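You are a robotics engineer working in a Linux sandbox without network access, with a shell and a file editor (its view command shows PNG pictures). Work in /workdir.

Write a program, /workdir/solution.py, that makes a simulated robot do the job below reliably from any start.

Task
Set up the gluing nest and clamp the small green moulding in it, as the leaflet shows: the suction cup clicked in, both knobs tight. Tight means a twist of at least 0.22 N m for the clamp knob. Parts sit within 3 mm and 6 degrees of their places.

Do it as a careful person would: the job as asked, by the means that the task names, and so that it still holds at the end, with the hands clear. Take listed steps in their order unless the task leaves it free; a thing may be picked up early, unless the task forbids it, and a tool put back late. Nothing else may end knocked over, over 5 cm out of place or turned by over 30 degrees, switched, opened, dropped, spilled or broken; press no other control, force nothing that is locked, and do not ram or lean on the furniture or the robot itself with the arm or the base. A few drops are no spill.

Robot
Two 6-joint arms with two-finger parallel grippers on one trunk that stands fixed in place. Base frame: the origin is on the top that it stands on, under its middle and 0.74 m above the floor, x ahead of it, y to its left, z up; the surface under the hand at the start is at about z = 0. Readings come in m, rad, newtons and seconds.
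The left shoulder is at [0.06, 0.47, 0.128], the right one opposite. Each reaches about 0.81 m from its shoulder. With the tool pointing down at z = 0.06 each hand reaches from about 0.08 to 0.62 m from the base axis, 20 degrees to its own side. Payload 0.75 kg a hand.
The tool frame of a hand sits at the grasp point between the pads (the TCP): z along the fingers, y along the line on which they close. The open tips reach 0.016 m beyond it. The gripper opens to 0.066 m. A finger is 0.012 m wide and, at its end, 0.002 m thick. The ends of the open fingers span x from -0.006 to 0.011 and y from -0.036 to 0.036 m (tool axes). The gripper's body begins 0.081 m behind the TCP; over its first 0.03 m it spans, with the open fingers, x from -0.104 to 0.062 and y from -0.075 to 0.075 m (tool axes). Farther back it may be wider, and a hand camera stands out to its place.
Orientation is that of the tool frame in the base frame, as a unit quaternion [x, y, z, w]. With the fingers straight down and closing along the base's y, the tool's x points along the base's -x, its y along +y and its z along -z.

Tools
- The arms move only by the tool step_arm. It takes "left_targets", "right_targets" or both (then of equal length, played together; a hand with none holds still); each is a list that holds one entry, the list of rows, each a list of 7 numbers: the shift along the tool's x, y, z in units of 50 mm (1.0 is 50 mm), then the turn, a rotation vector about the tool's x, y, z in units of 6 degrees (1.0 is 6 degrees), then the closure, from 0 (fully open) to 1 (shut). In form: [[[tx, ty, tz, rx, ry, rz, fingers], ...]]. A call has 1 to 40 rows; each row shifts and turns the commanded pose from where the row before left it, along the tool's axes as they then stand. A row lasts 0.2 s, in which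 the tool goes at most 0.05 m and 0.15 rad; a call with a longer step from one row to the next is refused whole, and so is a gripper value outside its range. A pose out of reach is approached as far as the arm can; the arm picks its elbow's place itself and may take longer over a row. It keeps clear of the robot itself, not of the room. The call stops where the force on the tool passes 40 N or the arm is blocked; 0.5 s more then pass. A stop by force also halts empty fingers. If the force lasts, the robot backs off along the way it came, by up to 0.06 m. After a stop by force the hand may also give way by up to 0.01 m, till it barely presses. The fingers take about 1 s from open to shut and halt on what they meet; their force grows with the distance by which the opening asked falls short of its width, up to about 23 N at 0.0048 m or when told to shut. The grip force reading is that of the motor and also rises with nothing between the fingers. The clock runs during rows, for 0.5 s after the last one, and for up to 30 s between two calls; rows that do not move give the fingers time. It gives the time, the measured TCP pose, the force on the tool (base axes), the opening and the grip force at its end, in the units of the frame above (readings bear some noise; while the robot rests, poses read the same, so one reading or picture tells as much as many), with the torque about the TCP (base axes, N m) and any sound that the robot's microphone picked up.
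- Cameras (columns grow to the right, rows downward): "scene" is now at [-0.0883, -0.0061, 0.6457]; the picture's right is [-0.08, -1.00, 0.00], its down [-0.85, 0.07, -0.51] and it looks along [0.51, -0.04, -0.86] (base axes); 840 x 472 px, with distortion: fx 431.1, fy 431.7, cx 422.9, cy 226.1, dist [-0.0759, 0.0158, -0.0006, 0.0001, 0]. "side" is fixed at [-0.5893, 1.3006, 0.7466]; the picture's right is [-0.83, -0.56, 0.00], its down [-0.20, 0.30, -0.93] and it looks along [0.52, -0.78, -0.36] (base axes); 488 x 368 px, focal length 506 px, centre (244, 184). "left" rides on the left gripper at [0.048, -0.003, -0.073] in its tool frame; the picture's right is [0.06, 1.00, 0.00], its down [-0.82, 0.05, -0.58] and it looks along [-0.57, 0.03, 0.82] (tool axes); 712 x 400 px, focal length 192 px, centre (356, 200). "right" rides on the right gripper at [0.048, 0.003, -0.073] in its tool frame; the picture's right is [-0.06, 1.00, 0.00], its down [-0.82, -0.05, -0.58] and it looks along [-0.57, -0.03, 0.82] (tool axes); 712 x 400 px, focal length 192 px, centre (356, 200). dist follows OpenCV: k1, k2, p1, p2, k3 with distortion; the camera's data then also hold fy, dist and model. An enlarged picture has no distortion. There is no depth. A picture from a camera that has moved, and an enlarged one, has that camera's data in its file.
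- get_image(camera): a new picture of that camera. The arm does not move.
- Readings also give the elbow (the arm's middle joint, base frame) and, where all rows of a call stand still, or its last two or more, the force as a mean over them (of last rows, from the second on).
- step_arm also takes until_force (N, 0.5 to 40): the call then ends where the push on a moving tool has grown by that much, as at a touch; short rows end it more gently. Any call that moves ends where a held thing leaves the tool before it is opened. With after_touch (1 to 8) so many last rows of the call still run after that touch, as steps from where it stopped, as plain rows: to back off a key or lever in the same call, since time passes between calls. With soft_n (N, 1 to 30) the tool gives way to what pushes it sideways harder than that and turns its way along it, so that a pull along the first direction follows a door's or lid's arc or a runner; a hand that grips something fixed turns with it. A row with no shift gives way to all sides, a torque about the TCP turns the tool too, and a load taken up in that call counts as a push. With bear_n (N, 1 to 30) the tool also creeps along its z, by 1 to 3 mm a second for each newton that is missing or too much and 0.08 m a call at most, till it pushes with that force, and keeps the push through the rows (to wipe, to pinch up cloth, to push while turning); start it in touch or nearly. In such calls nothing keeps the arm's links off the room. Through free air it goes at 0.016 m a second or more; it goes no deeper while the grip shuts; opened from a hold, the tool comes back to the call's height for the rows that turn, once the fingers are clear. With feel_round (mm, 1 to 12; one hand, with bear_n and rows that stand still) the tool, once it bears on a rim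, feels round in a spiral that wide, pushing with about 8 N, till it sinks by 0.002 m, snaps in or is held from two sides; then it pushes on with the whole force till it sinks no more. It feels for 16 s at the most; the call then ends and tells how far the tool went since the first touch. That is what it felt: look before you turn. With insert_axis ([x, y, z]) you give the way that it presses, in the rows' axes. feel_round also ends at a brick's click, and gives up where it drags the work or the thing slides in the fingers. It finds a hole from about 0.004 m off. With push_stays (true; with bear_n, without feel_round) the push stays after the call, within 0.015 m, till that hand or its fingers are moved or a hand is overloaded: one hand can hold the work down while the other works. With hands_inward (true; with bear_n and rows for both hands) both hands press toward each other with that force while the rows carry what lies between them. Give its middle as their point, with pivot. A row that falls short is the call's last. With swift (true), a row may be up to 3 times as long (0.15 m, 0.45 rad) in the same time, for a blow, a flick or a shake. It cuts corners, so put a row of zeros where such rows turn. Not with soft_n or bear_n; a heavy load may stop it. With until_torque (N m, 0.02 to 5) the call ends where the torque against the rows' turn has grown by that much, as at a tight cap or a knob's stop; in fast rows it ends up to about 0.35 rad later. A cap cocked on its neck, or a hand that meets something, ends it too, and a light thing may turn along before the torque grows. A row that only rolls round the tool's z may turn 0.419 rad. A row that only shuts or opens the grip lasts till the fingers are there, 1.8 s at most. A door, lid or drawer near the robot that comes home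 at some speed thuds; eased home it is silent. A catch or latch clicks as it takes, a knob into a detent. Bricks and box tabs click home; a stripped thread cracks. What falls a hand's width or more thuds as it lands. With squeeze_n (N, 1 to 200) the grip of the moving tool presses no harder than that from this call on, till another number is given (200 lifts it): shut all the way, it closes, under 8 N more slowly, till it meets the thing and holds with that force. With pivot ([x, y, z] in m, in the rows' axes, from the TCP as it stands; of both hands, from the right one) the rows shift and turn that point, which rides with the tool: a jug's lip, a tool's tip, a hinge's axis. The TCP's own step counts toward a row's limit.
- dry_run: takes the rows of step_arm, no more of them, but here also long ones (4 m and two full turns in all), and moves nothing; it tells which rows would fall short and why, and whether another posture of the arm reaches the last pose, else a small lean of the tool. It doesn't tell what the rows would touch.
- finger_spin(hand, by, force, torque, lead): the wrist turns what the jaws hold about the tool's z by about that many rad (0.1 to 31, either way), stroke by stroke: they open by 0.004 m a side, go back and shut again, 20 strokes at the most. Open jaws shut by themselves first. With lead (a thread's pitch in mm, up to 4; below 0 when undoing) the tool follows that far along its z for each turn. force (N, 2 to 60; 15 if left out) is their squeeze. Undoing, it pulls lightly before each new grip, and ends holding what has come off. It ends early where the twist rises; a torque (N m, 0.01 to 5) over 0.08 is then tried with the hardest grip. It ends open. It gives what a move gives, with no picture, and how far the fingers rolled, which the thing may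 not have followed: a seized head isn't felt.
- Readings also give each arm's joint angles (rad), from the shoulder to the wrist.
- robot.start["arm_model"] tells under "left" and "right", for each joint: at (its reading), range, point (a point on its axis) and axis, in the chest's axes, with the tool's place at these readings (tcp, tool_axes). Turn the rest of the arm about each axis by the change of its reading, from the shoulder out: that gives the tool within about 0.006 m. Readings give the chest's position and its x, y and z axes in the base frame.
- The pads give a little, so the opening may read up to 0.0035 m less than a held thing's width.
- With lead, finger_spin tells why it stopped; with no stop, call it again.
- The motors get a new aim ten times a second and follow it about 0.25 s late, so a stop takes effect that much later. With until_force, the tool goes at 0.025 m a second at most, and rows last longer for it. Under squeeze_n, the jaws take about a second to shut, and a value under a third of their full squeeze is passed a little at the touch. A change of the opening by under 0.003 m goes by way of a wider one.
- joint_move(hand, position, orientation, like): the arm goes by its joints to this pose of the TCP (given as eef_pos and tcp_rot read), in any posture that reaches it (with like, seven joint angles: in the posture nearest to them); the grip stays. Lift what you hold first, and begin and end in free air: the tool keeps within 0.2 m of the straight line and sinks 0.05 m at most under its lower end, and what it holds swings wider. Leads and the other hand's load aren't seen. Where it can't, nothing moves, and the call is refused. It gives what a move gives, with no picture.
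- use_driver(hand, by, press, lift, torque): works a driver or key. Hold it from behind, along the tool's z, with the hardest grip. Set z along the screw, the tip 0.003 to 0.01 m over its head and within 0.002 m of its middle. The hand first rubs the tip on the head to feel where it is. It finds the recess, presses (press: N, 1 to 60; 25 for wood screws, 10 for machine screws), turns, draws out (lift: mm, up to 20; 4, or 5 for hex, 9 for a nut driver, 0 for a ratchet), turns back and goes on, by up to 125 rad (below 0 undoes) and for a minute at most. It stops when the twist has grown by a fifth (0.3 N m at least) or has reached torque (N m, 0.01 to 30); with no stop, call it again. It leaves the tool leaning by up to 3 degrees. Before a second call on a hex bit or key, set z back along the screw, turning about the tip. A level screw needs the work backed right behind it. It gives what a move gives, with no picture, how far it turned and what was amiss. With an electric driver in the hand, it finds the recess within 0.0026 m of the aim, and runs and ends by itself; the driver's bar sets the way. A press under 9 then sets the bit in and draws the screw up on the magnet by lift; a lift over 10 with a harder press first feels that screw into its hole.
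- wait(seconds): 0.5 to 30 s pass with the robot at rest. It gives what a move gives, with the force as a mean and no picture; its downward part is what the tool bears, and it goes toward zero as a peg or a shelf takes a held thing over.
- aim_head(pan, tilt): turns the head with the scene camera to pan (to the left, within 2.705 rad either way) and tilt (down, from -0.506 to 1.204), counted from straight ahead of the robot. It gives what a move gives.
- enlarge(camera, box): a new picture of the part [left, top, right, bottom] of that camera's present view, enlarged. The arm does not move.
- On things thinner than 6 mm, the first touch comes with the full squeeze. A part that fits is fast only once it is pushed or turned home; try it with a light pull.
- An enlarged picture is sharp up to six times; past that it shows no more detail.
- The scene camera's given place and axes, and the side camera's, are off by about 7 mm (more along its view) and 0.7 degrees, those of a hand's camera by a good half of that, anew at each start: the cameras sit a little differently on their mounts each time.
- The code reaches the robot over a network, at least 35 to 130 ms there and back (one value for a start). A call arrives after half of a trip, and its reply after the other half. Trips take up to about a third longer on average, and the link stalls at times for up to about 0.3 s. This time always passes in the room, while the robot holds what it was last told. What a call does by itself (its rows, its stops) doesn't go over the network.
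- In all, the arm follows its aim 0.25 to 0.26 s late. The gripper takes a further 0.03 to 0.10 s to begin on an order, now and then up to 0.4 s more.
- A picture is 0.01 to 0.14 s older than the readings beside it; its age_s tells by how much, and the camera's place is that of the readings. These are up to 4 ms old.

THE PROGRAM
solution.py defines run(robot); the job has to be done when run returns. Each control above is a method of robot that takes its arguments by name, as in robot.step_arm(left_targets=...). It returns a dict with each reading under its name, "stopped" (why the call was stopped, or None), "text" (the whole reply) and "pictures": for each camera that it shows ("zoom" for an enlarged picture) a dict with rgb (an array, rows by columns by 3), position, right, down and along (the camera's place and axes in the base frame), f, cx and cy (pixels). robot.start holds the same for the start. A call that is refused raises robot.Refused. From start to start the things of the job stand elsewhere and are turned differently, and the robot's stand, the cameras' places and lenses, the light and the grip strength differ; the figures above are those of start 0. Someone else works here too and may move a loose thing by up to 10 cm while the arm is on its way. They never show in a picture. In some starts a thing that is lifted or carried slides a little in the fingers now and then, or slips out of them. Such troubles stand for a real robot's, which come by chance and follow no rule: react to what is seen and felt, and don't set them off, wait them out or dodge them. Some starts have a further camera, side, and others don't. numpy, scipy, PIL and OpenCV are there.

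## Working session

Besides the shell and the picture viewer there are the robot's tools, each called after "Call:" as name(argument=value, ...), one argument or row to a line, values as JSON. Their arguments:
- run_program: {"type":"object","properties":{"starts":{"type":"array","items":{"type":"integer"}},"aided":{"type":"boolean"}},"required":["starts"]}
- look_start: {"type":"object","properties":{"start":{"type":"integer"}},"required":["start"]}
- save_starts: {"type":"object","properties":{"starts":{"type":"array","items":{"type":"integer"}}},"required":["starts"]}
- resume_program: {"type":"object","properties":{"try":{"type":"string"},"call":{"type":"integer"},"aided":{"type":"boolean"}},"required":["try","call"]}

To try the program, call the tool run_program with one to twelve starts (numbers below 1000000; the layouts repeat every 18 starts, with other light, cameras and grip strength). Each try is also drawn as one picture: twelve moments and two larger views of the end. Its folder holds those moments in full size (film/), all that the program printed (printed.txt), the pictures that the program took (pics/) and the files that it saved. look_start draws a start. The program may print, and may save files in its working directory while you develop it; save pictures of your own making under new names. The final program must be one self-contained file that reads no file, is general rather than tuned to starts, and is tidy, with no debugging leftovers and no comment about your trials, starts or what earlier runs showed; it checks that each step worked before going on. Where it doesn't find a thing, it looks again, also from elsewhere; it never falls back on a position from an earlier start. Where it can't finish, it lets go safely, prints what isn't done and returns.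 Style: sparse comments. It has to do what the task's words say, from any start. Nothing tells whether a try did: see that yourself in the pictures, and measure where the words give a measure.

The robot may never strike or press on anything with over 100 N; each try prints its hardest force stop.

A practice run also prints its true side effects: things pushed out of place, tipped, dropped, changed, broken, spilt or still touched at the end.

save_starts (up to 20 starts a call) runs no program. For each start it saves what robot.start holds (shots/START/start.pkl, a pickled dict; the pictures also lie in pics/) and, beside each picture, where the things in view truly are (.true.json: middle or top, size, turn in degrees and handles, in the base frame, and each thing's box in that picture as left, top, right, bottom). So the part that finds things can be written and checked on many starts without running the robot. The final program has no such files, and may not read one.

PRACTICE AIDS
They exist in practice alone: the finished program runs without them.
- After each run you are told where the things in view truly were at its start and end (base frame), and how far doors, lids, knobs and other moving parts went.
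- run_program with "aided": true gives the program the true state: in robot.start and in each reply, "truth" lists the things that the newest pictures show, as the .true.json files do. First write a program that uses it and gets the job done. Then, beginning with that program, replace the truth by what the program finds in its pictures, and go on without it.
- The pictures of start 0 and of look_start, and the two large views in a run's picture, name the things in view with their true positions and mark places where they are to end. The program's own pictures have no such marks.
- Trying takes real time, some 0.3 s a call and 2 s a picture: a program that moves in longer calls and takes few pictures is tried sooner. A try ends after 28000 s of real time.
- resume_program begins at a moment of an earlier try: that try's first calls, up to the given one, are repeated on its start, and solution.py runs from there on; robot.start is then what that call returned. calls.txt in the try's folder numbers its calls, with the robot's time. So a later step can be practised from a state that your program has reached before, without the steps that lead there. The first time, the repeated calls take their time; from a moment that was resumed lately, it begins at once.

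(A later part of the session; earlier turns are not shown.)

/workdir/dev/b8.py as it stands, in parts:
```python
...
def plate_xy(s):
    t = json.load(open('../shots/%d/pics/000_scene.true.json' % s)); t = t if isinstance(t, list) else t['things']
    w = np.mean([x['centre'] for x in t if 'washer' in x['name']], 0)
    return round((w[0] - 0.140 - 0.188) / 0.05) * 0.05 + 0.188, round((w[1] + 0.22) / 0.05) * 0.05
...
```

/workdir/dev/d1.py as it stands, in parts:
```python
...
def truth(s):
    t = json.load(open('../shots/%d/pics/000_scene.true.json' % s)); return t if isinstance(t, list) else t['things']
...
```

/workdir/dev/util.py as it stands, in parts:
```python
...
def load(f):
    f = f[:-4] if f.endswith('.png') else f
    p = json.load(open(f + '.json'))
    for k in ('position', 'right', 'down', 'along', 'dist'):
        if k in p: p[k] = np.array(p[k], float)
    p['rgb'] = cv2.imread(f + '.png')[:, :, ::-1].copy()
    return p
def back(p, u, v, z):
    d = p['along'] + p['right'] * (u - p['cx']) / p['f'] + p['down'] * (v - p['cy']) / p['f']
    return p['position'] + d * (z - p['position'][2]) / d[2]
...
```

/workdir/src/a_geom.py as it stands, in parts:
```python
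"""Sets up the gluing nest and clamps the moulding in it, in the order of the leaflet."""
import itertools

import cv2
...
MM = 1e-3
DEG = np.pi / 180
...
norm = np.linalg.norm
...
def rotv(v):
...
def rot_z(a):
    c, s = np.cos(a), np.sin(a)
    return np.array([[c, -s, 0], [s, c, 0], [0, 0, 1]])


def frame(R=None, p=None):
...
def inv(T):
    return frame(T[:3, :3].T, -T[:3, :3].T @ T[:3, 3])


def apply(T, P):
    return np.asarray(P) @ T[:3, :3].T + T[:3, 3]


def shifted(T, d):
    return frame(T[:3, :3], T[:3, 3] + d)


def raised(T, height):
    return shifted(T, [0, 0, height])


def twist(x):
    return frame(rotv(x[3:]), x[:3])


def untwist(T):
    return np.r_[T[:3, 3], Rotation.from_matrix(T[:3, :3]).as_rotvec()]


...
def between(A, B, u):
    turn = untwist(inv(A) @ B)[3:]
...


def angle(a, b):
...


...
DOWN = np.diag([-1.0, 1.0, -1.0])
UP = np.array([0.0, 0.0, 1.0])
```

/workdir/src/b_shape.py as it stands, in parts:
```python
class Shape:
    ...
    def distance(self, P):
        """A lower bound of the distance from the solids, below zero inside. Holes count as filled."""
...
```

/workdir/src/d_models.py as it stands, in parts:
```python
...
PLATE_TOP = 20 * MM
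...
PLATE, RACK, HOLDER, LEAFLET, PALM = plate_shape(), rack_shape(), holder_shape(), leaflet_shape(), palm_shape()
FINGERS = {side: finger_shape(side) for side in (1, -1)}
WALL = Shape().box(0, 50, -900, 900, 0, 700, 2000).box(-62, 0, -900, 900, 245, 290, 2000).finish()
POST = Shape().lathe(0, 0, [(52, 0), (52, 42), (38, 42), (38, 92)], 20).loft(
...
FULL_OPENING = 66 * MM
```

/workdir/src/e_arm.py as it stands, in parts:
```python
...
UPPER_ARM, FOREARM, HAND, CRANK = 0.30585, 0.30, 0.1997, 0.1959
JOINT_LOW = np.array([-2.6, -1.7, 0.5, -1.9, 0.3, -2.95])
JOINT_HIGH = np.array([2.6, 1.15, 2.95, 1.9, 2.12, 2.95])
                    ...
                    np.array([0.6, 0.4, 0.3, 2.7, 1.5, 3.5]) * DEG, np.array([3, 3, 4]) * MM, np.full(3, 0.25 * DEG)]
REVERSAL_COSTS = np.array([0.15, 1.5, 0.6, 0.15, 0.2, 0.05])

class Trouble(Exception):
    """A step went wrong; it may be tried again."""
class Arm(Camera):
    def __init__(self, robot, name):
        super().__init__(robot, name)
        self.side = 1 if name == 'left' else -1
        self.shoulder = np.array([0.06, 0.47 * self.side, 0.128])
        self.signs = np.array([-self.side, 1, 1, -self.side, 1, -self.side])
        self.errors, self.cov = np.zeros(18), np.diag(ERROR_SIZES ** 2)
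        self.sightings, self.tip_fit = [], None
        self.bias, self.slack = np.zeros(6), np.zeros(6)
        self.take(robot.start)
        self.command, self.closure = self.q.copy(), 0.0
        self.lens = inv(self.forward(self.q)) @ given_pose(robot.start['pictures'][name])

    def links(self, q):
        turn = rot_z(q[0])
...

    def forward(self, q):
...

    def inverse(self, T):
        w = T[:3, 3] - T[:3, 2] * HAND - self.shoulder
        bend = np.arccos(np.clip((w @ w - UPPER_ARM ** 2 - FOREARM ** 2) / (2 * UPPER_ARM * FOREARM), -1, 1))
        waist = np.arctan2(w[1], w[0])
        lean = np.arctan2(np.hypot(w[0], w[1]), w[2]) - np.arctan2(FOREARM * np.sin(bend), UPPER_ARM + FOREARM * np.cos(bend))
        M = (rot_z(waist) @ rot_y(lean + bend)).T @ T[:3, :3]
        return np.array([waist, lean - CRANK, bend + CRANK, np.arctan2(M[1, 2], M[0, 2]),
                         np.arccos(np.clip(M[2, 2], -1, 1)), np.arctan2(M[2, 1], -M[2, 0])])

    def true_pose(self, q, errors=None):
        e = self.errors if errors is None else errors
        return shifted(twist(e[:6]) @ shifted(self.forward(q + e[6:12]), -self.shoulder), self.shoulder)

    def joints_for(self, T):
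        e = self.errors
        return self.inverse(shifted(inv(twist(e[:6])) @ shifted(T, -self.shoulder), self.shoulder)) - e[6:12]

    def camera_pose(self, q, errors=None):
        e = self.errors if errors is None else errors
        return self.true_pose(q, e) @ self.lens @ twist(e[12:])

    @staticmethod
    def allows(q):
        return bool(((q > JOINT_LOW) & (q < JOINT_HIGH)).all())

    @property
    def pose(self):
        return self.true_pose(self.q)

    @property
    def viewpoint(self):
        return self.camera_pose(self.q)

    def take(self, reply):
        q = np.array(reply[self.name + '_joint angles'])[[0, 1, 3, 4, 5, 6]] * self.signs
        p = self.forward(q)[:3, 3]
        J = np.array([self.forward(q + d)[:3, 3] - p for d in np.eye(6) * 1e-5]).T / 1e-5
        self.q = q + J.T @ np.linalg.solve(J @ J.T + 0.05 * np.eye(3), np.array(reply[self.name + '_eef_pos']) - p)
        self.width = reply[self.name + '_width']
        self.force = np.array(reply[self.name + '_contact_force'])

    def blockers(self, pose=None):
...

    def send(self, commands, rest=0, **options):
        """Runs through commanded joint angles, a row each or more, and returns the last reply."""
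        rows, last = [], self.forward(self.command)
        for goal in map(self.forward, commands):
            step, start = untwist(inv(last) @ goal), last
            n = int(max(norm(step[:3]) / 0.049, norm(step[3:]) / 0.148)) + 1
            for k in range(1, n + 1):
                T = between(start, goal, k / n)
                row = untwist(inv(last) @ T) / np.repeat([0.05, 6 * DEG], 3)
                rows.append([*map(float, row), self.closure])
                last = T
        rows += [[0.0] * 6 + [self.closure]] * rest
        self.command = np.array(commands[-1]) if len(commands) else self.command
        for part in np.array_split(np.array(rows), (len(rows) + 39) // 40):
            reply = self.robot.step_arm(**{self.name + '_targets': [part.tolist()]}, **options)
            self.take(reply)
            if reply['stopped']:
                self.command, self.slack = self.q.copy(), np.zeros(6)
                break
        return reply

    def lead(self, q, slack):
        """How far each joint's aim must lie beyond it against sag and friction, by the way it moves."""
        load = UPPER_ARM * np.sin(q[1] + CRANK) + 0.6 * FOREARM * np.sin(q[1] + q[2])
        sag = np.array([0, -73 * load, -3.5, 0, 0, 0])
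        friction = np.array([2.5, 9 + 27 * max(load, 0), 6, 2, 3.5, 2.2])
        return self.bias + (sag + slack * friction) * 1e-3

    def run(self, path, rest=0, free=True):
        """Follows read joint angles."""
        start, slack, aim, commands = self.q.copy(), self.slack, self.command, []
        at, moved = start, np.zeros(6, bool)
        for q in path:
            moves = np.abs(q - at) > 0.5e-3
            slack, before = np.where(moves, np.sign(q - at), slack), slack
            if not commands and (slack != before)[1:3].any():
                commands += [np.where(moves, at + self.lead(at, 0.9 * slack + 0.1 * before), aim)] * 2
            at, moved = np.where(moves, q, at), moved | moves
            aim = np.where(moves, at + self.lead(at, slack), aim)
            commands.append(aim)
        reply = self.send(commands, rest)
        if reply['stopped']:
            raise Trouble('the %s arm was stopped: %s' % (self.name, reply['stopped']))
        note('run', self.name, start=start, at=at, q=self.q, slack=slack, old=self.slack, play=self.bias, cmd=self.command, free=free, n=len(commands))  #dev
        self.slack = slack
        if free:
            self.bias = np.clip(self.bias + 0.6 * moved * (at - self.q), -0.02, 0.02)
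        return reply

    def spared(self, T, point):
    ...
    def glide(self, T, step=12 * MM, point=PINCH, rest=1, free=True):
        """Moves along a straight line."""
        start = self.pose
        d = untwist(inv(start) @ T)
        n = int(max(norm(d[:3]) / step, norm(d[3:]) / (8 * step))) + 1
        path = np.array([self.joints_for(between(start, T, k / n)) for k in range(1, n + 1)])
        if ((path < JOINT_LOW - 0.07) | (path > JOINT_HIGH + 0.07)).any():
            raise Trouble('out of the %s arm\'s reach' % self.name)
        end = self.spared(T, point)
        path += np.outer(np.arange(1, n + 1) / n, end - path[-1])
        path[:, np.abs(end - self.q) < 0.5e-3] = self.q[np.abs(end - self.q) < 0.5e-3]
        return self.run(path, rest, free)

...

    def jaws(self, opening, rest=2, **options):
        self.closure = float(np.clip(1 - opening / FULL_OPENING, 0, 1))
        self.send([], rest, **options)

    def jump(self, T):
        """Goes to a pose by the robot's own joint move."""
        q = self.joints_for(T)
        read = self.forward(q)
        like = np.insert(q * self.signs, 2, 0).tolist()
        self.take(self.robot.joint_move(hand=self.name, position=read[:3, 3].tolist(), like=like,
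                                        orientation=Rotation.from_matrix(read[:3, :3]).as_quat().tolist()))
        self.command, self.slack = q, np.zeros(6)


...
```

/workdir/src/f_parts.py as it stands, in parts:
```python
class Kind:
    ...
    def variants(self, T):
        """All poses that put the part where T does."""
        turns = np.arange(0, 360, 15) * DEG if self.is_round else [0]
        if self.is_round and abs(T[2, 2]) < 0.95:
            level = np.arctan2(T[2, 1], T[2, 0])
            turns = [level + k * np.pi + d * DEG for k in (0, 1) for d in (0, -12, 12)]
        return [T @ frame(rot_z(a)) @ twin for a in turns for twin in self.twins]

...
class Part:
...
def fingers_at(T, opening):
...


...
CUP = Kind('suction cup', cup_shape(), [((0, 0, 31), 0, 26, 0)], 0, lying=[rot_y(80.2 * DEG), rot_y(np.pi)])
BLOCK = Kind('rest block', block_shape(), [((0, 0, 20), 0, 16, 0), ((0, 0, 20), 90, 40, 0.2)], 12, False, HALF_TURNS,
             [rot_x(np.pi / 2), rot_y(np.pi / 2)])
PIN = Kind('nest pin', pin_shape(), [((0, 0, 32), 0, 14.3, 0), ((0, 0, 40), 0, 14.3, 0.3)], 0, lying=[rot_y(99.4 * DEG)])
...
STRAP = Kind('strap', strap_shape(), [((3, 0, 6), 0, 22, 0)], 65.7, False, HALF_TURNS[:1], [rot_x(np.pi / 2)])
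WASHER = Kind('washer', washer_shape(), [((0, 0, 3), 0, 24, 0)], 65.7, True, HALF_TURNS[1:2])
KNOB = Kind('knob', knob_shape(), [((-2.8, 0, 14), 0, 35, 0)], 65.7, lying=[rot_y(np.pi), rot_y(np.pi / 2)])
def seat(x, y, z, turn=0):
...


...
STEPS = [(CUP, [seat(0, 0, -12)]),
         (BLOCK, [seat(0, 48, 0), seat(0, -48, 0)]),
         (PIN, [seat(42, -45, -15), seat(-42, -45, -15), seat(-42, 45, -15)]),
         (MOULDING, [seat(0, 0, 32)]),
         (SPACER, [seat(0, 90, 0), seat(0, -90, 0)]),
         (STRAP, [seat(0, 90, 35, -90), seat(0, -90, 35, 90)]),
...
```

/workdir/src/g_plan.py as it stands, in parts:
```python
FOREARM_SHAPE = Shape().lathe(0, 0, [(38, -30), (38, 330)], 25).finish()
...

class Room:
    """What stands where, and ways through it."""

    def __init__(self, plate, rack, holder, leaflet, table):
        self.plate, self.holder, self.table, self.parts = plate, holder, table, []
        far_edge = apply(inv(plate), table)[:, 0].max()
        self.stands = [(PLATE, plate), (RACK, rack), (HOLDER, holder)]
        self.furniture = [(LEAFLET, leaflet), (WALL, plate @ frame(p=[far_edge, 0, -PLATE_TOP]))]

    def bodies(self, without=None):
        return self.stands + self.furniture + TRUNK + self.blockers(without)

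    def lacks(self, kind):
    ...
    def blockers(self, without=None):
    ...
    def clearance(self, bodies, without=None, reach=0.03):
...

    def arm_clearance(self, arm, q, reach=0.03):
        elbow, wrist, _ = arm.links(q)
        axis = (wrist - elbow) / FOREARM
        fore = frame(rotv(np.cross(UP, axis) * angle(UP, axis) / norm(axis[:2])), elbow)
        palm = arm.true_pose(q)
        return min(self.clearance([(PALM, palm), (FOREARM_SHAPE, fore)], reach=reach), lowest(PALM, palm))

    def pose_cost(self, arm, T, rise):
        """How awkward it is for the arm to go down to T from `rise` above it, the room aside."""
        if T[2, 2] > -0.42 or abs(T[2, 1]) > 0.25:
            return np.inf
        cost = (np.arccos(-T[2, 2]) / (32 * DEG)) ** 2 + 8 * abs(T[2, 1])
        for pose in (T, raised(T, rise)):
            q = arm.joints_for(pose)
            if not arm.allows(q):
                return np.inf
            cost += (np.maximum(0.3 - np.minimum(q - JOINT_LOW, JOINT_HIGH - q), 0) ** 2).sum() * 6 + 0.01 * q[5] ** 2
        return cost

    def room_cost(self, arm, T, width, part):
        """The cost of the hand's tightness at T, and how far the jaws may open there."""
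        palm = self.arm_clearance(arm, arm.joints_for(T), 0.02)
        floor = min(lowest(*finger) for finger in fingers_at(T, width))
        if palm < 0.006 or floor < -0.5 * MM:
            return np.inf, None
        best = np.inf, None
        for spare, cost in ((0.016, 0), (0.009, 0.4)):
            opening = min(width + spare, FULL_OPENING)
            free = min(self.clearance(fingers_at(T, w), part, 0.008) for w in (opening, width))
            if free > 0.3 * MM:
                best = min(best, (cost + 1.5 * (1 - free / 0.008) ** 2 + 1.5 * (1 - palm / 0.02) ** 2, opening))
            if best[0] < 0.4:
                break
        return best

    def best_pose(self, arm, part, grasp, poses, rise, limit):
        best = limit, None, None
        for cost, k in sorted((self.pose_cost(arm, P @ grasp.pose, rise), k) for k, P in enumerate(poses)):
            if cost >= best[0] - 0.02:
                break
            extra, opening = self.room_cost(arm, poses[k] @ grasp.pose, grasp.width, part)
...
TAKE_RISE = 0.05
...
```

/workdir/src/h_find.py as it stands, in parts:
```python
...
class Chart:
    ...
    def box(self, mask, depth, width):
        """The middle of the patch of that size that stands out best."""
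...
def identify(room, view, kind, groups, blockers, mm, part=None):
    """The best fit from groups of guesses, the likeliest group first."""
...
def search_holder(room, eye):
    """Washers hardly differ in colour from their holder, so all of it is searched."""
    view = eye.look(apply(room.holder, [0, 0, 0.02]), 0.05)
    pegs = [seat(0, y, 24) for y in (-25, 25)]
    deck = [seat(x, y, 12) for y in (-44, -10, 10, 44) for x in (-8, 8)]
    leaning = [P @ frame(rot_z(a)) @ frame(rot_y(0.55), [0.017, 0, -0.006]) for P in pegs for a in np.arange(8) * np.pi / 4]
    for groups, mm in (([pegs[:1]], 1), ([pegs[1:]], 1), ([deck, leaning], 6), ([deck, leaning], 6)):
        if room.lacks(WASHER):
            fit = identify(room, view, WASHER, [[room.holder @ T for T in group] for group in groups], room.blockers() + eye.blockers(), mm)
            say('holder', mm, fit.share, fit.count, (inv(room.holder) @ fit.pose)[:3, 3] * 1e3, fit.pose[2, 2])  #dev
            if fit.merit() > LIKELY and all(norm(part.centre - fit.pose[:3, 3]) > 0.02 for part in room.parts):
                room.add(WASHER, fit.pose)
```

```bash
cd /workdir
python3 - <<'E'
s=open('src/h_find.py').read()
s=s.replace("""        if room.lacks(WASHER):
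            fit = identify(room, view, WASHER, [[room.holder @ T for T in group] for group in groups], room.blockers() + eye.blockers(), mm)
""","""        groups = [[room.holder @ T for T in group if vacant(room.holder @ T)] for group in groups]
        if room.lacks(WASHER) and all(groups):
            fit = identify(room, view, WASHER, groups, room.blockers() + eye.blockers(), mm)
""").replace("""LIKELY and all(norm(part.centre - fit.pose[:3, 3]) > 0.02 for part in room.parts):""","LIKELY and vacant(fit.pose):")
s=s.replace('''so all of it is searched."""
''','''so all of it is searched."""
    def vacant(T):
        return all(norm((part.centre - T[:3, 3])[:2]) > 0.02 for part in room.parts)

''')
open('src/h_find.py','w').write(s)

s=open('src/d_models.py').read()
s=s.replace(".box(-62, 0, -900, 900, 245, 290, 2000)",".box(-68, 0, -900, 900, 238, 300, 2000)")
open('src/d_models.py','w').write(s)
s=open('src/a_geom.py').read().replace("import itertools\n","import heapq\nimport itertools\n"); open('src/a_geom.py','w').write(s)

s=open('src/e_arm.py').read()
a=s.index("    def inverse(self, T):"); b=s.index("    def true_pose(")
s=s[:a]+'''    def inverse(self, T):
        """Joint angles for a pose or a stack of poses."""
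        x, y, z = np.moveaxis(T[..., :3, 3] - T[..., :3, 2] * HAND - self.shoulder, -1, 0)
        bend = np.arccos(np.clip((x * x + y * y + z * z - UPPER_ARM ** 2 - FOREARM ** 2) / (2 * UPPER_ARM * FOREARM), -1, 1))
        waist = np.arctan2(y, x)
        lean = np.arctan2(np.hypot(x, y), z) - np.arctan2(FOREARM * np.sin(bend), UPPER_ARM + FOREARM * np.cos(bend))
        fore = Rotation.from_euler('ZY', np.c_[np.ravel(waist), np.ravel(lean + bend)]).as_matrix()
        M = fore.swapaxes(1, 2).reshape(T.shape[:-2] + (3, 3)) @ T[..., :3, :3]
        return np.stack([waist, lean - CRANK, bend + CRANK, np.arctan2(M[..., 1, 2], M[..., 0, 2]),
                         np.arccos(np.clip(M[..., 2, 2], -1, 1)), np.arctan2(M[..., 2, 1], -M[..., 2, 0])], -1)

'''+s[b:]
s=s.replace("""        return self.inverse(shifted(inv(twist(e[:6])) @ shifted(T, -self.shoulder), self.shoulder)) - e[6:12]""",
"""        return self.inverse(frame(p=self.shoulder) @ inv(twist(e[:6])) @ frame(p=-self.shoulder) @ T) - e[6:12]""")
s=s.replace("""    @staticmethod
    def allows(q):
        return bool(((q > JOINT_LOW) & (q < JOINT_HIGH)).all())

""","")
s=s.replace("""        self.command, self.closure = self.q.copy(), 0.0
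""","""        self.command, self.closure, self.adrift = self.q.copy(), 0.0, False
""").replace("""        self.sightings, self.tip_fit = [], None
""","""        self.sightings, self.tip_fit, self.sounds = [], None, ''
""")
s=s.replace("""        self.force = np.array(reply[self.name + '_contact_force'])
""","""        self.push, self.twist = reply[self.name + '_contact_force'][2], reply[self.name + '_ft_torque'][2]
        self.sounds += str(reply.get('heard', ''))
""")
a=s.index("    def send(self"); b=s.index("    def lead(self")
s=s[:a]+'''    def play(self, rows, **options):
        """Runs rows and tells why they were stopped, if they were. After a stop the robot's aim is only roughly known."""
        for k in range(0, len(rows), 40):
            targets = [[[*map(float, row), self.closure] for row in rows[k:k + 40]]]
            reply = self.robot.step_arm(**{self.name + '_targets': targets}, **options)
            self.take(reply)
            if reply['stopped']:
                self.command, self.slack, self.adrift = self.q.copy(), np.zeros(6), True
                return reply['stopped']

    def send(self, commands, rest=0):
        """Runs through commanded joint angles, a row each or more."""
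        rows, last = [], self.forward(self.command)
        for goal in map(self.forward, commands):
            step, start = untwist(inv(last) @ goal), last
            n = int(max(norm(step[:3]) / 0.049, norm(step[3:]) / 0.148)) + 1
            for k in range(1, n + 1):
                T = between(start, goal, k / n)
                rows.append(untwist(inv(last) @ T) / ROW_UNITS)
                last = T
        self.command = np.array(commands[-1])
        stopped = self.play(rows + [np.zeros(6)] * rest)
        if stopped:
            raise Trouble('the %s arm was stopped (%s)' % (self.name, stopped))

    def roll(self, turn, rest=0, **options):
        n = int(abs(turn) / 0.41) + 1
        self.command[5] += turn
        return self.play([np.eye(6)[5] * turn / n / ROW_UNITS] * n + [np.zeros(6)] * rest, **options)

'''+s[b:]
s=s.replace("""        reply = self.send(commands, rest)
        if reply['stopped']:
            raise Trouble('the %s arm was stopped: %s' % (self.name, reply['stopped']))
""","""        self.send(commands, rest)
""").replace("""-0.02, 0.02)
        return reply
""","""-0.02, 0.02)
""").replace("        return self.run(path, rest, free)","        self.run(path, rest, free)")
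s=s.replace("""    def jaws(self, opening, rest=2, **options):
        self.closure = float(np.clip(1 - opening / FULL_OPENING, 0, 1))
        self.send([], rest, **options)
""","""    def jaws(self, opening, rest=1):
        self.closure = float(np.clip(1 - opening / FULL_OPENING, 0, 1))
        self.play([np.zeros(6)] * rest)
""")
s=s.replace("self.command, self.slack = q, np.zeros(6)","self.command, self.slack, self.adrift = q, np.zeros(6), False")
s=s.replace("REVERSAL_COSTS =","ROW_UNITS = np.repeat([0.05, 6 * DEG], 3)\nREVERSAL_COSTS =")
s=s.replace("start, slack, aim, commands = self.q.copy(), self.slack, self.command, []\n        at, moved = start, np.zeros(6, bool)","at, slack, aim, commands, moved = self.q, self.slack, self.command, [], np.zeros(6, bool)")
s=s.replace("start=start, at=at","at=at")
open('src/e_arm.py','w').write(s)

s=open('src/g_plan.py').read()
a=s.index("    def arm_clearance(")
s=s[:a]+'''    def arm_clearance(self, arm, q, reach=0.03):
        elbow, wrist, _ = arm.links(q)
        axis = (wrist - elbow) / FOREARM
        fore = frame(rotv(np.cross(UP, axis) * angle(UP, axis) / norm(axis[:2])), elbow)
        palm = arm.true_pose(q)
        return min(self.clearance([(PALM, palm), (FOREARM_SHAPE, fore)], reach=reach), lowest(PALM, palm))

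    def room_cost(self, arm, T, rise, width, part):
        """The cost of the hand's tightness on its way down to T, and how far the jaws may open there."""
        if min(lowest(*finger) for finger in fingers_at(T, width)) < 0.3 * MM:
            return np.inf, None
        palm = min(self.arm_clearance(arm, arm.joints_for(raised(T, h)), 0.02) for h in (0, rise))
        best = np.inf, None
        for spare, cost in ((0.016, 0), (0.009, 0.4), (0.005, 1.5)) * int(palm > 0.006):
            opening = min(width + spare, FULL_OPENING)
            fingers = fingers_at(T, opening) + fingers_at(T, width) + fingers_at(raised(T, 0.015), opening)
            free = self.clearance(fingers, part, 0.008)
            if free > 0.3 * MM:
                best = min(best, (cost + 2 * (1 - free / 0.008) ** 2 + 2 * (1 - palm / 0.02) ** 2, opening))
            if best[0] < 0.4:
                break
        return best

    def best_pose(self, arm, part, grasp, poses, rise, limit=HARDEST):
        """Of some poses of the part, the one at which a grasp works best: its cost, the pose and the jaws' opening."""
        best, costs = (limit, None, None), pose_costs(arm, poses @ grasp.pose, rise)
        for k in np.argsort(costs):
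            if costs[k] >= best[0] - 0.05:
                break
            extra, opening = self.room_cost(arm, poses[k] @ grasp.pose, rise, grasp.width, part)
            if costs[k] + extra < best[0]:
                best = costs[k] + extra, poses[k], opening
        return best

    def plan(self, arms, part, start, goal, rise, limit=HARDEST, plumb=False):
        """The best way to take the part at `start` and set it down at `goal` in one grasp."""
        kind, best = part.kind, None
        starts, goals = kind.variants(start), kind.variants(goal)
        grasps = [grasp for grasp in kind.grasps if not plumb or grasp.pose[2, 2] < -0.999]
        held = np.array([grasp.pose for grasp in grasps])[:, None]
        options = []
        for arm in arms:
            takes, gives = pose_costs(arm, starts @ held, TAKE_RISE).min(1), pose_costs(arm, goals @ held, rise).min(1)
            options += [(grasp.cost + take + give, give, arm, grasp) for grasp, take, give in zip(grasps, takes, gives)]
        for bound, give, arm, grasp in sorted(options, key=lambda option: option[0]):
            if bound >= limit - 0.05:
                break
            take, taken, opening = self.best_pose(arm, part, grasp, starts, TAKE_RISE, limit - give - grasp.cost)
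            if taken is not None:
                give, given, _ = self.best_pose(arm, part, grasp, goals, rise, limit - take - grasp.cost)
                if given is not None:
                    limit = grasp.cost + take + give
                    best = Plan(limit, arm, part, grasp, taken, opening, goal)
        return best

    def free_spots(self, arms, part):
        """Clear places on the table: one handy for each arm, and two that both reach."""
        spots = np.array(list(itertools.product(np.arange(0.06, 0.5, 0.02), np.arange(-0.4, 0.41, 0.02), [0.01])))
        room = np.min([shape.distance(apply(inv(T), spots)) for shape, T in self.bodies(part)], 0) - part.kind.shape.radius
        reach = np.array([norm(spots[:, :2] - arm.shoulder[:2], axis=1) for arm in arms])
        tight = np.where(room > 0.012, np.maximum(0.07 - room, 0), np.inf) + 0.3 * np.maximum(0.2 - norm(spots, axis=1), 0)
        shared = tight + np.maximum(reach.max(0) - 0.5, 0)
        chosen = [(tight + 0.3 * np.abs(r - 0.33)).argmin() for r in reach] + [shared.argmin()]
        chosen.append((shared + (norm(spots - spots[chosen[-1]], axis=1) < 0.1)).argmin())
        return spots[chosen] * [1, 1, 0]

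    def stopovers(self, arms, part):
        """Poses in which the part can be left on the table."""
        kind = part.kind
        for spot, rest in itertools.product(self.free_spots(arms, part), kind.rests):
            for a in [0] if kind.is_round and abs(rest[2, 2]) > 0.95 else np.arange(0, 360, 30) * DEG:
                yield frame(rot_z(a), spot) @ shifted(rest, -apply(rest, kind.centre) * [1, 1, 0])

    def next_move(self, arms, parts, goal, rise):
        """The move that best brings one of the parts to its seat: straight there, or to the table for a new grasp."""
        kind = parts[0].kind
        plans = [self.plan(arms, part, part.pose, goal, rise, plumb=kind is KNOB) for part in parts]
        best = min(filter(None, plans), key=lambda plan: plan.cost, default=None)
        limit = best.cost - STOPOVER if best else 2 * HARDEST
        for part in parts if limit > 0 else []:
            for T in self.stopovers(arms, part):
                shaky = 4 * (kind in (PIN, CUP) and T[2, 2] > 0.95)
                first = self.plan(arms, part, part.pose, T, GIVE_RISE, min(limit - shaky, HARDEST))
                second = first and self.plan(arms, part, T, goal, rise, min(limit - shaky - first.cost, HARDEST), kind is KNOB)
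                if second:
                    best, limit = first, first.cost + second.cost + shaky
        for part in parts if best is None else []:
            plans = [self.plan(arms, part, part.pose, T, GIVE_RISE) for T in self.stopovers(arms, part)]
            best = best or min(filter(None, plans), key=lambda plan: plan.cost - 20 * plan.goal[2, 2], default=None)
        return best

    def route(self, arm, goal, load=None):
        """Joint angles along a free way to the pose `goal`."""
        ends = [arm.q, arm.joints_for(goal)]
        if (ends[1] < JOINT_LOW - 0.05).any() or (ends[1] > JOINT_HIGH + 0.05).any():
            raise Trouble('out of the %s arm\\'s reach' % arm.name)
        part, held = load or (None, None)

        def room_at(q):
            T = arm.true_pose(q)
            bodies = fingers_at(T, max(arm.width, (1 - arm.closure) * FULL_OPENING))
            bodies += [(part.kind.shape, T @ held)] if part else []
            return min(self.clearance(bodies, part, 0.02), self.arm_clearance(arm, q, 0.02), *(lowest(*b) for b in bodies))

        def lifted(q, rise, radius, level):
            T = raised(arm.true_pose(q), rise)
            out = T[:3, 3] - T[:3, 2] * HAND - arm.shoulder
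            span = norm(out[:2])
            most = min(radius, np.sqrt(max(0.585 ** 2 - out[2] ** 2, 0.01)))
            q = arm.joints_for(shifted(T, np.r_[out[:2], 0] / span * min(most - span, 0)))
            if level:
                q[3:5] = 0, np.pi - q[1] - q[2]
            return np.clip(q, JOINT_LOW, JOINT_HIGH)

        def length(a, b):
            return max(norm(arm.forward(a)[:3, 3] - arm.forward(b)[:3, 3]) / 0.035, np.abs(b - a).max() / 0.13)

        def is_free(a, b):
            along = np.linspace(a, b, int(1.6 * length(a, b)) + 2)[1:]
            for q in along[np.argsort(np.arange(len(along)) % 4, kind='stable')[::-1]]:
                needed = min(0.019, *(room + 0.35 * norm(arm.true_pose(q)[:3, 3] - p) for room, p in tight))
                if room_at(q) < needed:
                    return False
            return True

        tight = [(room_at(q) - 1.5 * MM, arm.true_pose(q)[:3, 3]) for q in ends]
        stages = [(h, r, False) for h in (0.03, 0.07, 0.13) for r in (1, 0.45)] + [(h, 0.33, True) for h in (0.1, 0.2)] + [(0, 0.45, False)]
        nodes = ends + [lifted(q, *stage) for q in ends for stage in stages]
        queue, came = [(0, 0, 0, None)], {}
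        while queue and 1 not in came:
            _, cost, k, parent = heapq.heappop(queue)
            if k not in came and (parent is None or is_free(nodes[parent], nodes[k])):
                came[k] = parent
                for j in set(range(len(nodes))) - set(came):
                    total = cost + length(nodes[k], nodes[j]) + 1
                    heapq.heappush(queue, (total + length(nodes[j], nodes[1]), total, j, k))
        if 1 not in came:
            raise Trouble('there is no free way for the %s arm' % arm.name)
        path, k = [], 1
        while k:
            a, b = nodes[came[k]], nodes[k]
            path, k = [*np.linspace(a, b, int(length(a, b)) + 2)[1:], b] + path, came[k]
        return path


class Plan:
    def __init__(self, cost, arm, part, grasp, start, opening, goal):
        self.cost, self.arm, self.part, self.grasp = cost, arm, part, grasp
        self.start, self.opening, self.goal = start, opening, goal


def pose_costs(arm, T, rise):
    """How awkward it is for the arm to come down to each of the poses from `rise` above, the room aside."""
    down, lean = -T[..., 2, 2], np.abs(T[..., 2, 1])
    cost = np.where((down > 0.42) & (lean < 0.25), (np.arccos(down.clip(-1, 1)) / (32 * DEG)) ** 2 + 8 * lean, np.inf)
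    for height in (0, rise):
        q = arm.joints_for(frame(p=[0, 0, height]) @ T)
        spare = np.minimum(q - JOINT_LOW, JOINT_HIGH - q)
        cost = cost + np.where(spare > 0, 6 * np.maximum(0.3 - spare, 0) ** 2, np.inf).sum(-1) + 0.01 * q[..., 5] ** 2
    return cost


def lowest(shape, T):
    return (shape.points @ T[2, :3]).min() + T[2, 3]
'''
s=s.replace("\n\n\nclass Room:","\nTAKE_RISE, GIVE_RISE = 0.05, 0.016\nHARDEST, STOPOVER = 14.0, 5.0\n\n\nclass Room:")
open('src/g_plan.py','w').write(s)
s=open('src/f_parts.py').read()
s=s.replace("return [T @ frame(rot_z(a)) @ twin for a in turns for twin in self.twins]","return np.array([T @ frame(rot_z(a)) @ twin for a in turns for twin in self.twins])")
s=s.replace("[((0, 0, 3), 0, 24, 0)]","[((0, 0, 3), 0, 24, 0), ((0, 0, 4.2), 0, 24, 0.5)]")
open('src/f_parts.py','w').write(s)
E
cd dev; python3 f1.py 24; cat > f4.py <<'E'
from f1 import *
import os
KINDS = {k.name: k for k, _ in STEPS}
class R: pass
def arms_of(s):
    r = R(); r.start = pickle.load(open('../shots/%d/start.pkl' % s, 'rb')); return [Arm(r, 'left'), Arm(r, 'right')]
def room_of(s):
    px, py = plate_xy(s); P = frame(p=[px, py, PLATE_TOP]); tr = truth(s)
    leaf = next(t for t in tr if t['name'] == 'leaflet'); F = raised(P, -PLATE_TOP)
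    room = Room(P, F @ seat(140, 270, 0), F @ seat(140, -220, 0), frame(rot_z((leaf['yaw'] + 90) * DEG), [leaf['centre'][0] - 0.094, leaf['centre'][1], 0]), apply(F, [(-0.4, -0.58, 0), (0.403, -0.58, 0), (0.403, 0.58, 0), (-0.4, 0.58, 0)]))
    seen = []
    if os.path.exists('room%d.pkl' % (s % 18 + 18)):
        st, _, _, seen = pickle.load(open('room%d.pkl' % (s % 18 + 18), 'rb')); seen = [(n, P @ inv(st[0]) @ T) for n, T in seen]
    for t in tr:
        kind = next((k for k, _ in STEPS if k.name in t['name']), None)
        if kind is None: continue
        c = np.array(t['centre']); m = [T for n, T in seen if n == kind.name and norm(apply(T, kind.shape.middle) - c) < 0.012]
        if m: T = m[0]
        else:
            T = frame(rot_z((t['yaw'] + (90 if kind is BLOCK else 0)) * DEG)) @ kind.rests[1 if t['tilt'] > 45 else 0]
            T = shifted(T, np.r_[(c - apply(T, kind.shape.middle))[:2], t['foot_top_z'][0]])
        room.parts.append(Part(kind, T))
    return room
def park(arm): return frame(DOWN, [0.25, 0.5 * arm.side, 0.25])
def go(room, arm, T, load=None):
    try: path = room.route(arm, T, load)
    except Trouble as e: print('    NO ROUTE', e); path = []
    arm.q = arm.joints_for(T); return len(path)
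if __name__ == '__main__':
  for s in [int(a) for a in sys.argv[1:]]:
    t0 = time.time(); room, arms = room_of(s), arms_of(s); out = []; rows = 0; busy = None
    for a in arms: a.q = a.joints_for(park(a))
    for kind, seats in STEPS:
        for st in seats:
            goal = room.plate @ st; rise = kind.entry - st[2, 3] + GIVE_RISE
            for k in range(4):
                plan = room.next_move(arms, [p for p in room.parts if p.kind is kind and p.seat is None], goal, rise)
                if plan is None: out.append('\n   NONE %s' % kind.name); break
                arm, part = plan.arm, plan.part; direct = plan.goal is goal; T = plan.start @ plan.grasp.pose
                if busy not in (None, arm): rows += go(room, busy, park(busy))
                busy = arm; arm.closure = 1 - plan.opening / FULL_OPENING; arm.width = plan.opening; rows += go(room, arm, raised(T, TAKE_RISE))
                _, G, rel = room.best_pose(arm, part, plan.grasp, kind.variants(plan.goal), rise if direct else GIVE_RISE)
                arm.closure = 1; arm.width = plan.grasp.width; G = G @ plan.grasp.pose
                rows += go(room, arm, raised(G, rise if direct else GIVE_RISE), (part, inv(plan.grasp.pose)))
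                part.pose = plan.goal; arm.q = arm.joints_for(raised(G, max(rise, 0.05))); arm.width = rel
                if plan.cost > 2.5 or not direct: out.append('%s%s %s %.1f t%.0f/%.0f o%.0f' % (kind.name.split()[-1], '' if direct else '>via(%.0f,%.0f,%.1f)' % (*plan.goal[:2, 3] * 1e3, plan.goal[2, 2]), arm.name[0], plan.cost, np.degrees(np.arccos(-T[2, 2].clip(-1, 1))), np.degrees(np.arccos(-G[2, 2].clip(-1, 1))), (plan.opening - plan.grasp.width) * 1e3))
                if direct: part.seat = st; break
    print(s, 'secs %.0f rows %d' % (time.time() - t0, rows), '; '.join(out), flush=True)
E
export OMP_NUM_THREADS=1; timeout 550 python3 f4.py 0 1 2 3 4 5 6 7 8 > /tmp/a.txt 2>&1 & timeout 550 python3 f4.py 9 10 11 12 13 14 15 16 17 > /tmp/b.txt 2>&1; wait; cat /tmp/a.txt /tmp/b.txt
```

```text
room plate 0.91 810 [237.7 -51.6  16. ] [237.8 -51.   20. ]
room rack 0.81 217 [379.4 217.    0.4] [380.6 220.5   0. ]
room washer holder 0.71 109 [ 375.9 -272.7   -0.4] [ 372.2 -272.6    0. ]
room leaflet 0.80 96 [432.9 -44.3   0.9] [438. -47.   0.]
seed moulding [164. 236.] 0.76 0.83 324 [1. 0.]
seed knob [ 348. -412.] 0.97 0.78 135 [1.  0.4]
seed knob [ 268. -358.] 0.97 0.75 129 [1.  0.3]
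seed strap [ 180. -312.] 0.59 0.90 160 [1.  0.3]
seed strap [ 168. -234.] 0.53 0.90 166 [1.  0.3]
seed suction cup [464. 204.] 0.59 0.87 122 [0.2 6.6]
seed spacer [ 394. -482.] 0.79 0.92 106 [ 1.  -0.3]
seed spacer [ 434. -434.] 0.79 0.92 106 [ 1.  -0.4]
seed rest block [ 324. -278.] 0.85 0.80 126 [1.  0.2]
seed rest block [256. 422.] 0.26 0.61 77 [ 0. 20.]
seed rest block [ 226. -568.] 0.22 0.85 119 [ 1.  -0.1]
seed nest pin [392.  54.] 0.50 0.88 137 [ 1.  -0.1]
seed nest pin [422. 342.] 0.50 0.87 135 [ 1.  -0.1]
seed nest pin [256. 422.] 0.49 0.92 142 [1. 0.]
holder 1 0.35 40 [ -2.9 -29.4  25.5] 0.76
holder 1 0.40 53 [-4.3 25.3 22.8] 1.00
holder 6 0.84 110 [ 7.7 43.3 12.1] 1.00
holder 6 0.73 96 [-7.9 -1.3 11.9] 1.00
24 secs 15 pics 21 rack [140. 270.] holder [ 140. -220.] leaf [195.   9.] wall [403.   0.] []
0 secs 17 rows 591 pin l 3.4 t40/40 o16; strap r 5.6 t40/40 o16; washer r 2.6 t20/20 o16; knob>via(120,20,1.0) r 0.0 t1/0 o16
1 secs 17 rows 609 pin>via(326,276,-0.2) l 0.4 t11/11 o16; pin l 5.0 t49/50 o16; knob>via(160,-20,1.0) r 0.0 t0/0 o16
    NO ROUTE there is no free way for the left arm
    NO ROUTE there is no free way for the left arm
2 secs 19 rows 521 knob>via(320,0,1.0) r 0.0 t1/0 o16
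    NO ROUTE there is no free way for the left arm
3 secs 21 rows 469 cup l 4.4 t41/40 o9; pin l 5.3 t49/50 o16
4 secs 16 rows 583 washer r 2.6 t20/20 o16; knob>via(120,20,1.0) r 0.0 t0/0 o16
    NO ROUTE there is no free way for the left arm
    NO ROUTE there is no free way for the left arm
5 secs 17 rows 499 washer r 2.6 t20/20 o16; knob>via(120,20,1.0) r 0.0 t0/0 o16
6 secs 19 rows 524 cup>via(340,379,0.2) l 0.5 t9/10 o16; cup l 3.2 t40/40 o16; washer r 3.4 t0/0 o16; washer r 3.6 t0/0 o16
    NO ROUTE there is no free way for the right arm
    NO ROUTE there is no free way for the right arm
7 secs 13 rows 434 
   NONE nest pin; strap r 3.3 t30/30 o16; strap r 4.7 t30/30 o16; washer r 4.2 t30/30 o16; knob>via(160,-20,1.0) r 0.1 t1/0 o16
    NO ROUTE there is no free way for the right arm
8 secs 20 rows 474 
   NONE nest pin; knob>via(380,-400,1.0) r 0.3 t10/10 o16
    NO ROUTE there is no free way for the left arm
    NO ROUTE there is no free way for the left arm
9 secs 17 rows 659 pin>via(126,184,-0.2) l 0.0 t0/1 o16; pin r 4.9 t49/50 o16; spacer r 3.5 t29/30 o16; washer r 4.2 t30/30 o16; knob>via(160,-20,1.0) r 0.1 t1/0 o16
10 secs 15 rows 514 washer r 2.8 t1/30 o16; knob>via(80,-80,1.0) r 0.0 t0/0 o16
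11 secs 17 rows 615 cup>via(39,240,0.2) l 0.6 t10/10 o16; cup l 3.2 t40/40 o16; pin l 5.0 t50/50 o16; washer r 3.0 t20/20 o16
12 secs 16 rows 579 pin l 3.2 t30/30 o16; strap r 3.6 t30/30 o16; knob>via(160,-20,1.0) r 0.0 t0/0 o16
13 secs 15 rows 548 washer r 2.6 t20/20 o16; knob>via(120,20,1.0) r 0.0 t0/0 o16
14 secs 15 rows 588 pin l 6.1 t39/60 o16; pin>via(126,184,-0.2) l 0.0 t1/1 o16; pin r 5.0 t49/50 o16; spacer r 3.5 t30/30 o16; strap r 3.2 t30/30 o16; washer r 4.2 t30/30 o16
    NO ROUTE there is no free way for the right arm
    NO ROUTE there is no free way for the right arm
15 secs 34 rows 421 
   NONE strap
    NO ROUTE there is no free way for the left arm
    NO ROUTE there is no free way for the right arm
    NO ROUTE there is no free way for the right arm
16 secs 26 rows 554 cup>via(39,140,0.2) l 0.1 t1/0 o16; cup l 3.2 t40/40 o16; pin l 8.2 t46/50 o16; strap r 3.4 t20/20 o16; knob>via(380,-400,1.0) r 0.4 t10/10 o16
    NO ROUTE there is no free way for the right arm
    NO ROUTE there is no free way for the right arm
17 secs 14 rows 465 knob>via(160,-20,1.0) r 0.0 t0/0 o16
```

```bash
cd /workdir/dev && python3 - <<'E'
s=open('f4.py').read()
s=s.replace("print('    NO ROUTE', e);","print('    NO ROUTE', arm.name, arm.pose[:3, 3], arm.q, '->', T[:3, 3], arm.joints_for(T), load and load[0].kind.name);")
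open('f4.py','w').write(s)
E
export OMP_NUM_THREADS=1; timeout 550 python3 f4.py 2 3 5 7 > /tmp/a.txt 2>&1 & timeout 550 python3 f4.py 8 15 17 > /tmp/b.txt 2>&1; wait; cat /tmp/a.txt /tmp/b.txt | grep "NO R" | cut -c1-260
```

```text
    NO ROUTE left [ 0.1487 -0.0457  0.1   ] [-1.4005  0.6325  1.0556  0.      1.4536 -1.1387] -> [0.4814 0.2502 0.0932] [-0.3952  0.2898  1.6836 -0.2622  0.9016 -2.3449] None
    NO ROUTE left [0.4814 0.2502 0.0932] [-0.3952  0.2898  1.6836 -0.2622  0.9016 -2.3449] -> [0.1392 0.0468 0.0793] [-1.5383  0.2702  1.7648  0.3902  1.0363  1.6763] nest pin
    NO ROUTE left [0.2706 0.1304 0.07  ] [-1.3953  0.2272  2.0989  1.0918  0.9892 -2.1121] -> [0.1877 0.0033 0.0742] [-1.5164  0.2621  2.0374  1.378   0.5481  1.2727] nest pin
    NO ROUTE left [ 0.2487 -0.0457  0.1   ] [-1.22    0.7565  0.8329 -0.      1.5521 -0.9582] -> [0.5106 0.3162 0.095 ] [-0.3289  0.4576  1.3698  0.      1.3142  1.3816] None
    NO ROUTE left [0.5106 0.3162 0.095 ] [-0.3289  0.4576  1.3698  0.      1.3142  1.3816] -> [0.2488 0.045  0.081 ] [-1.1527  0.4345  1.4563  0.      1.2508 -1.1527] nest pin
    NO ROUTE right [0.338  0.1281 0.1209] [1.0618 0.8971 0.5898 0.2645 1.1999 2.5936] -> [ 0.6725 -0.1698  0.0687] [ 0.4644  0.9769  0.6109 -0.0347  1.0285  0.0453] None
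    NO ROUTE right [ 0.6725 -0.1698  0.0687] [ 0.4644  0.9769  0.6109 -0.0347  1.0285  0.0453] -> [ 0.338  -0.0411  0.1204] [ 0.8693  0.3116  1.606   0.4405  0.8584 -0.9305] strap
    NO ROUTE right [0.238  0.0008 0.103 ] [ 1.2093  0.5498  1.1884 -0.      1.4034 -0.3615] -> [ 0.4503 -0.286   0.0823] [0.364  0.2946 1.6833 0.185  1.1165 1.805 ] None
    NO ROUTE right [0.238 0.04  0.149] [ 1.235   0.7173  0.7406  0.      1.6836 -0.074 ] -> [ 0.4993 -0.3748  0.0772] [ 0.2179  0.3843  1.5508 -0.0106  1.1986  2.4833] None
    NO ROUTE right [ 0.4993 -0.3748  0.0772] [ 0.2179  0.3843  1.5508 -0.0106  1.1986  2.4833] -> [ 0.238  -0.14    0.1287] [1.0761 0.1008 1.782  0.     1.2588 0.0289] knob
    NO ROUTE right [ 0.25 -0.5   0.25] [-0.1566 -0.5485  2.0035  0.      1.6866 -0.1566] -> [ 0.595 -0.434  0.077] [ 0.0672  0.7019  1.0092 -0.      1.4305 -0.1073] None
    NO ROUTE right [ 0.595 -0.434  0.077] [ 0.0672  0.7019  1.0092 -0.      1.4305 -0.1073] -> [ 0.338  -0.14    0.1287] [0.8707 0.28   1.5313 0.     1.3303 0.0853] knob
```

```bash
cd /workdir && python3 - <<'E'
s=open('src/g_plan.py').read()
a=s.index("        def lifted("); b=s.index("        def length(")
s=s[:a]+'''        def detour(q, rise, draw, swing=0.0):
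            T = raised(arm.true_pose(q), rise)
            out = T[:3, 3] - T[:3, 2] * HAND - arm.shoulder
            span = norm(out[:2])
            radius = min(max(span - draw, min(span, 0.22)), np.sqrt(max(0.585 ** 2 - out[2] ** 2, 0.01)))
            q = arm.joints_for(shifted(T, np.r_[out[:2], 0] * (radius / span - 1)))
            q[0] += swing
            if draw > 0.2:
                q[3:5] = 0, np.pi - q[1] - q[2]
            return np.clip(q, JOINT_LOW, JOINT_HIGH)

'''+s[b:]
a=s.index("        stages = [(h"); b=s.index("        queue, came")
s=s[:a]+'''        stages = [*itertools.product((0.04, 0.11, 0), (0.06, 0.15, 0)), (0.1, 0.25), (0.2, 0.25), (0.02, 0.04, 0.2), (0.02, 0.04, -0.2)]
        nodes = ends + [detour(q, *stage) for q in ends for stage in stages if any(stage)]
'''+s[b:]
s=s.replace("room + 0.35 * norm","room + 0.15 * norm")
open('src/g_plan.py','w').write(s)
E
cd dev; export OMP_NUM_THREADS=1; timeout 550 python3 f4.py 2 3 5 7 9 > /tmp/a.txt 2>&1 & timeout 550 python3 f4.py 8 15 16 17 > /tmp/b.txt 2>&1; wait; cat /tmp/a.txt /tmp/b.txt | cut -c1-260
```

```text
2 secs 17 rows 588 knob>via(320,0,1.0) r 0.0 t1/0 o16
3 secs 19 rows 500 cup l 4.4 t41/40 o9; pin l 5.3 t49/50 o16
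5 secs 15 rows 545 washer r 2.6 t20/20 o16; knob>via(120,20,1.0) r 0.0 t0/0 o16
    NO ROUTE right [0.338  0.1281 0.1209] [1.0618 0.8971 0.5898 0.2645 1.1999 2.5936] -> [ 0.6725 -0.1698  0.0687] [ 0.4644  0.9769  0.6109 -0.0347  1.0285  0.0453] None
    NO ROUTE right [ 0.6725 -0.1698  0.0687] [ 0.4644  0.9769  0.6109 -0.0347  1.0285  0.0453] -> [ 0.338  -0.0411  0.1204] [ 0.8693  0.3116  1.606   0.4405  0.8584 -0.9305] strap
7 secs 13 rows 440 
   NONE nest pin; strap r 3.3 t30/30 o16; strap r 4.7 t30/30 o16; washer r 4.2 t30/30 o16; knob>via(160,-20,1.0) r 0.1 t1/0 o16
9 secs 15 rows 721 pin>via(126,184,-0.2) l 0.0 t0/1 o16; pin r 4.9 t49/50 o16; spacer r 3.5 t29/30 o16; washer r 4.2 t30/30 o16; knob>via(160,-20,1.0) r 0.1 t1/0 o16
8 secs 20 rows 488 
   NONE nest pin; knob>via(380,-400,1.0) r 0.3 t10/10 o16
15 secs 31 rows 481 
   NONE strap
16 secs 25 rows 616 cup>via(39,140,0.2) l 0.1 t1/0 o16; cup l 3.2 t40/40 o16; pin l 8.2 t46/50 o16; strap r 3.4 t20/20 o16; knob>via(380,-400,1.0) r 0.4 t10/10 o16
    NO ROUTE right [ 0.25 -0.5   0.25] [-0.1566 -0.5485  2.0035  0.      1.6866 -0.1566] -> [ 0.595 -0.434  0.077] [ 0.0672  0.7019  1.0092 -0.      1.4305 -0.1073] None
    NO ROUTE right [ 0.595 -0.434  0.077] [ 0.0672  0.7019  1.0092 -0.      1.4305 -0.1073] -> [ 0.338  -0.14    0.1287] [0.8707 0.28   1.5313 0.     1.3303 0.0853] knob
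17 secs 13 rows 468 knob>via(160,-20,1.0) r 0.0 t0/0 o16
```

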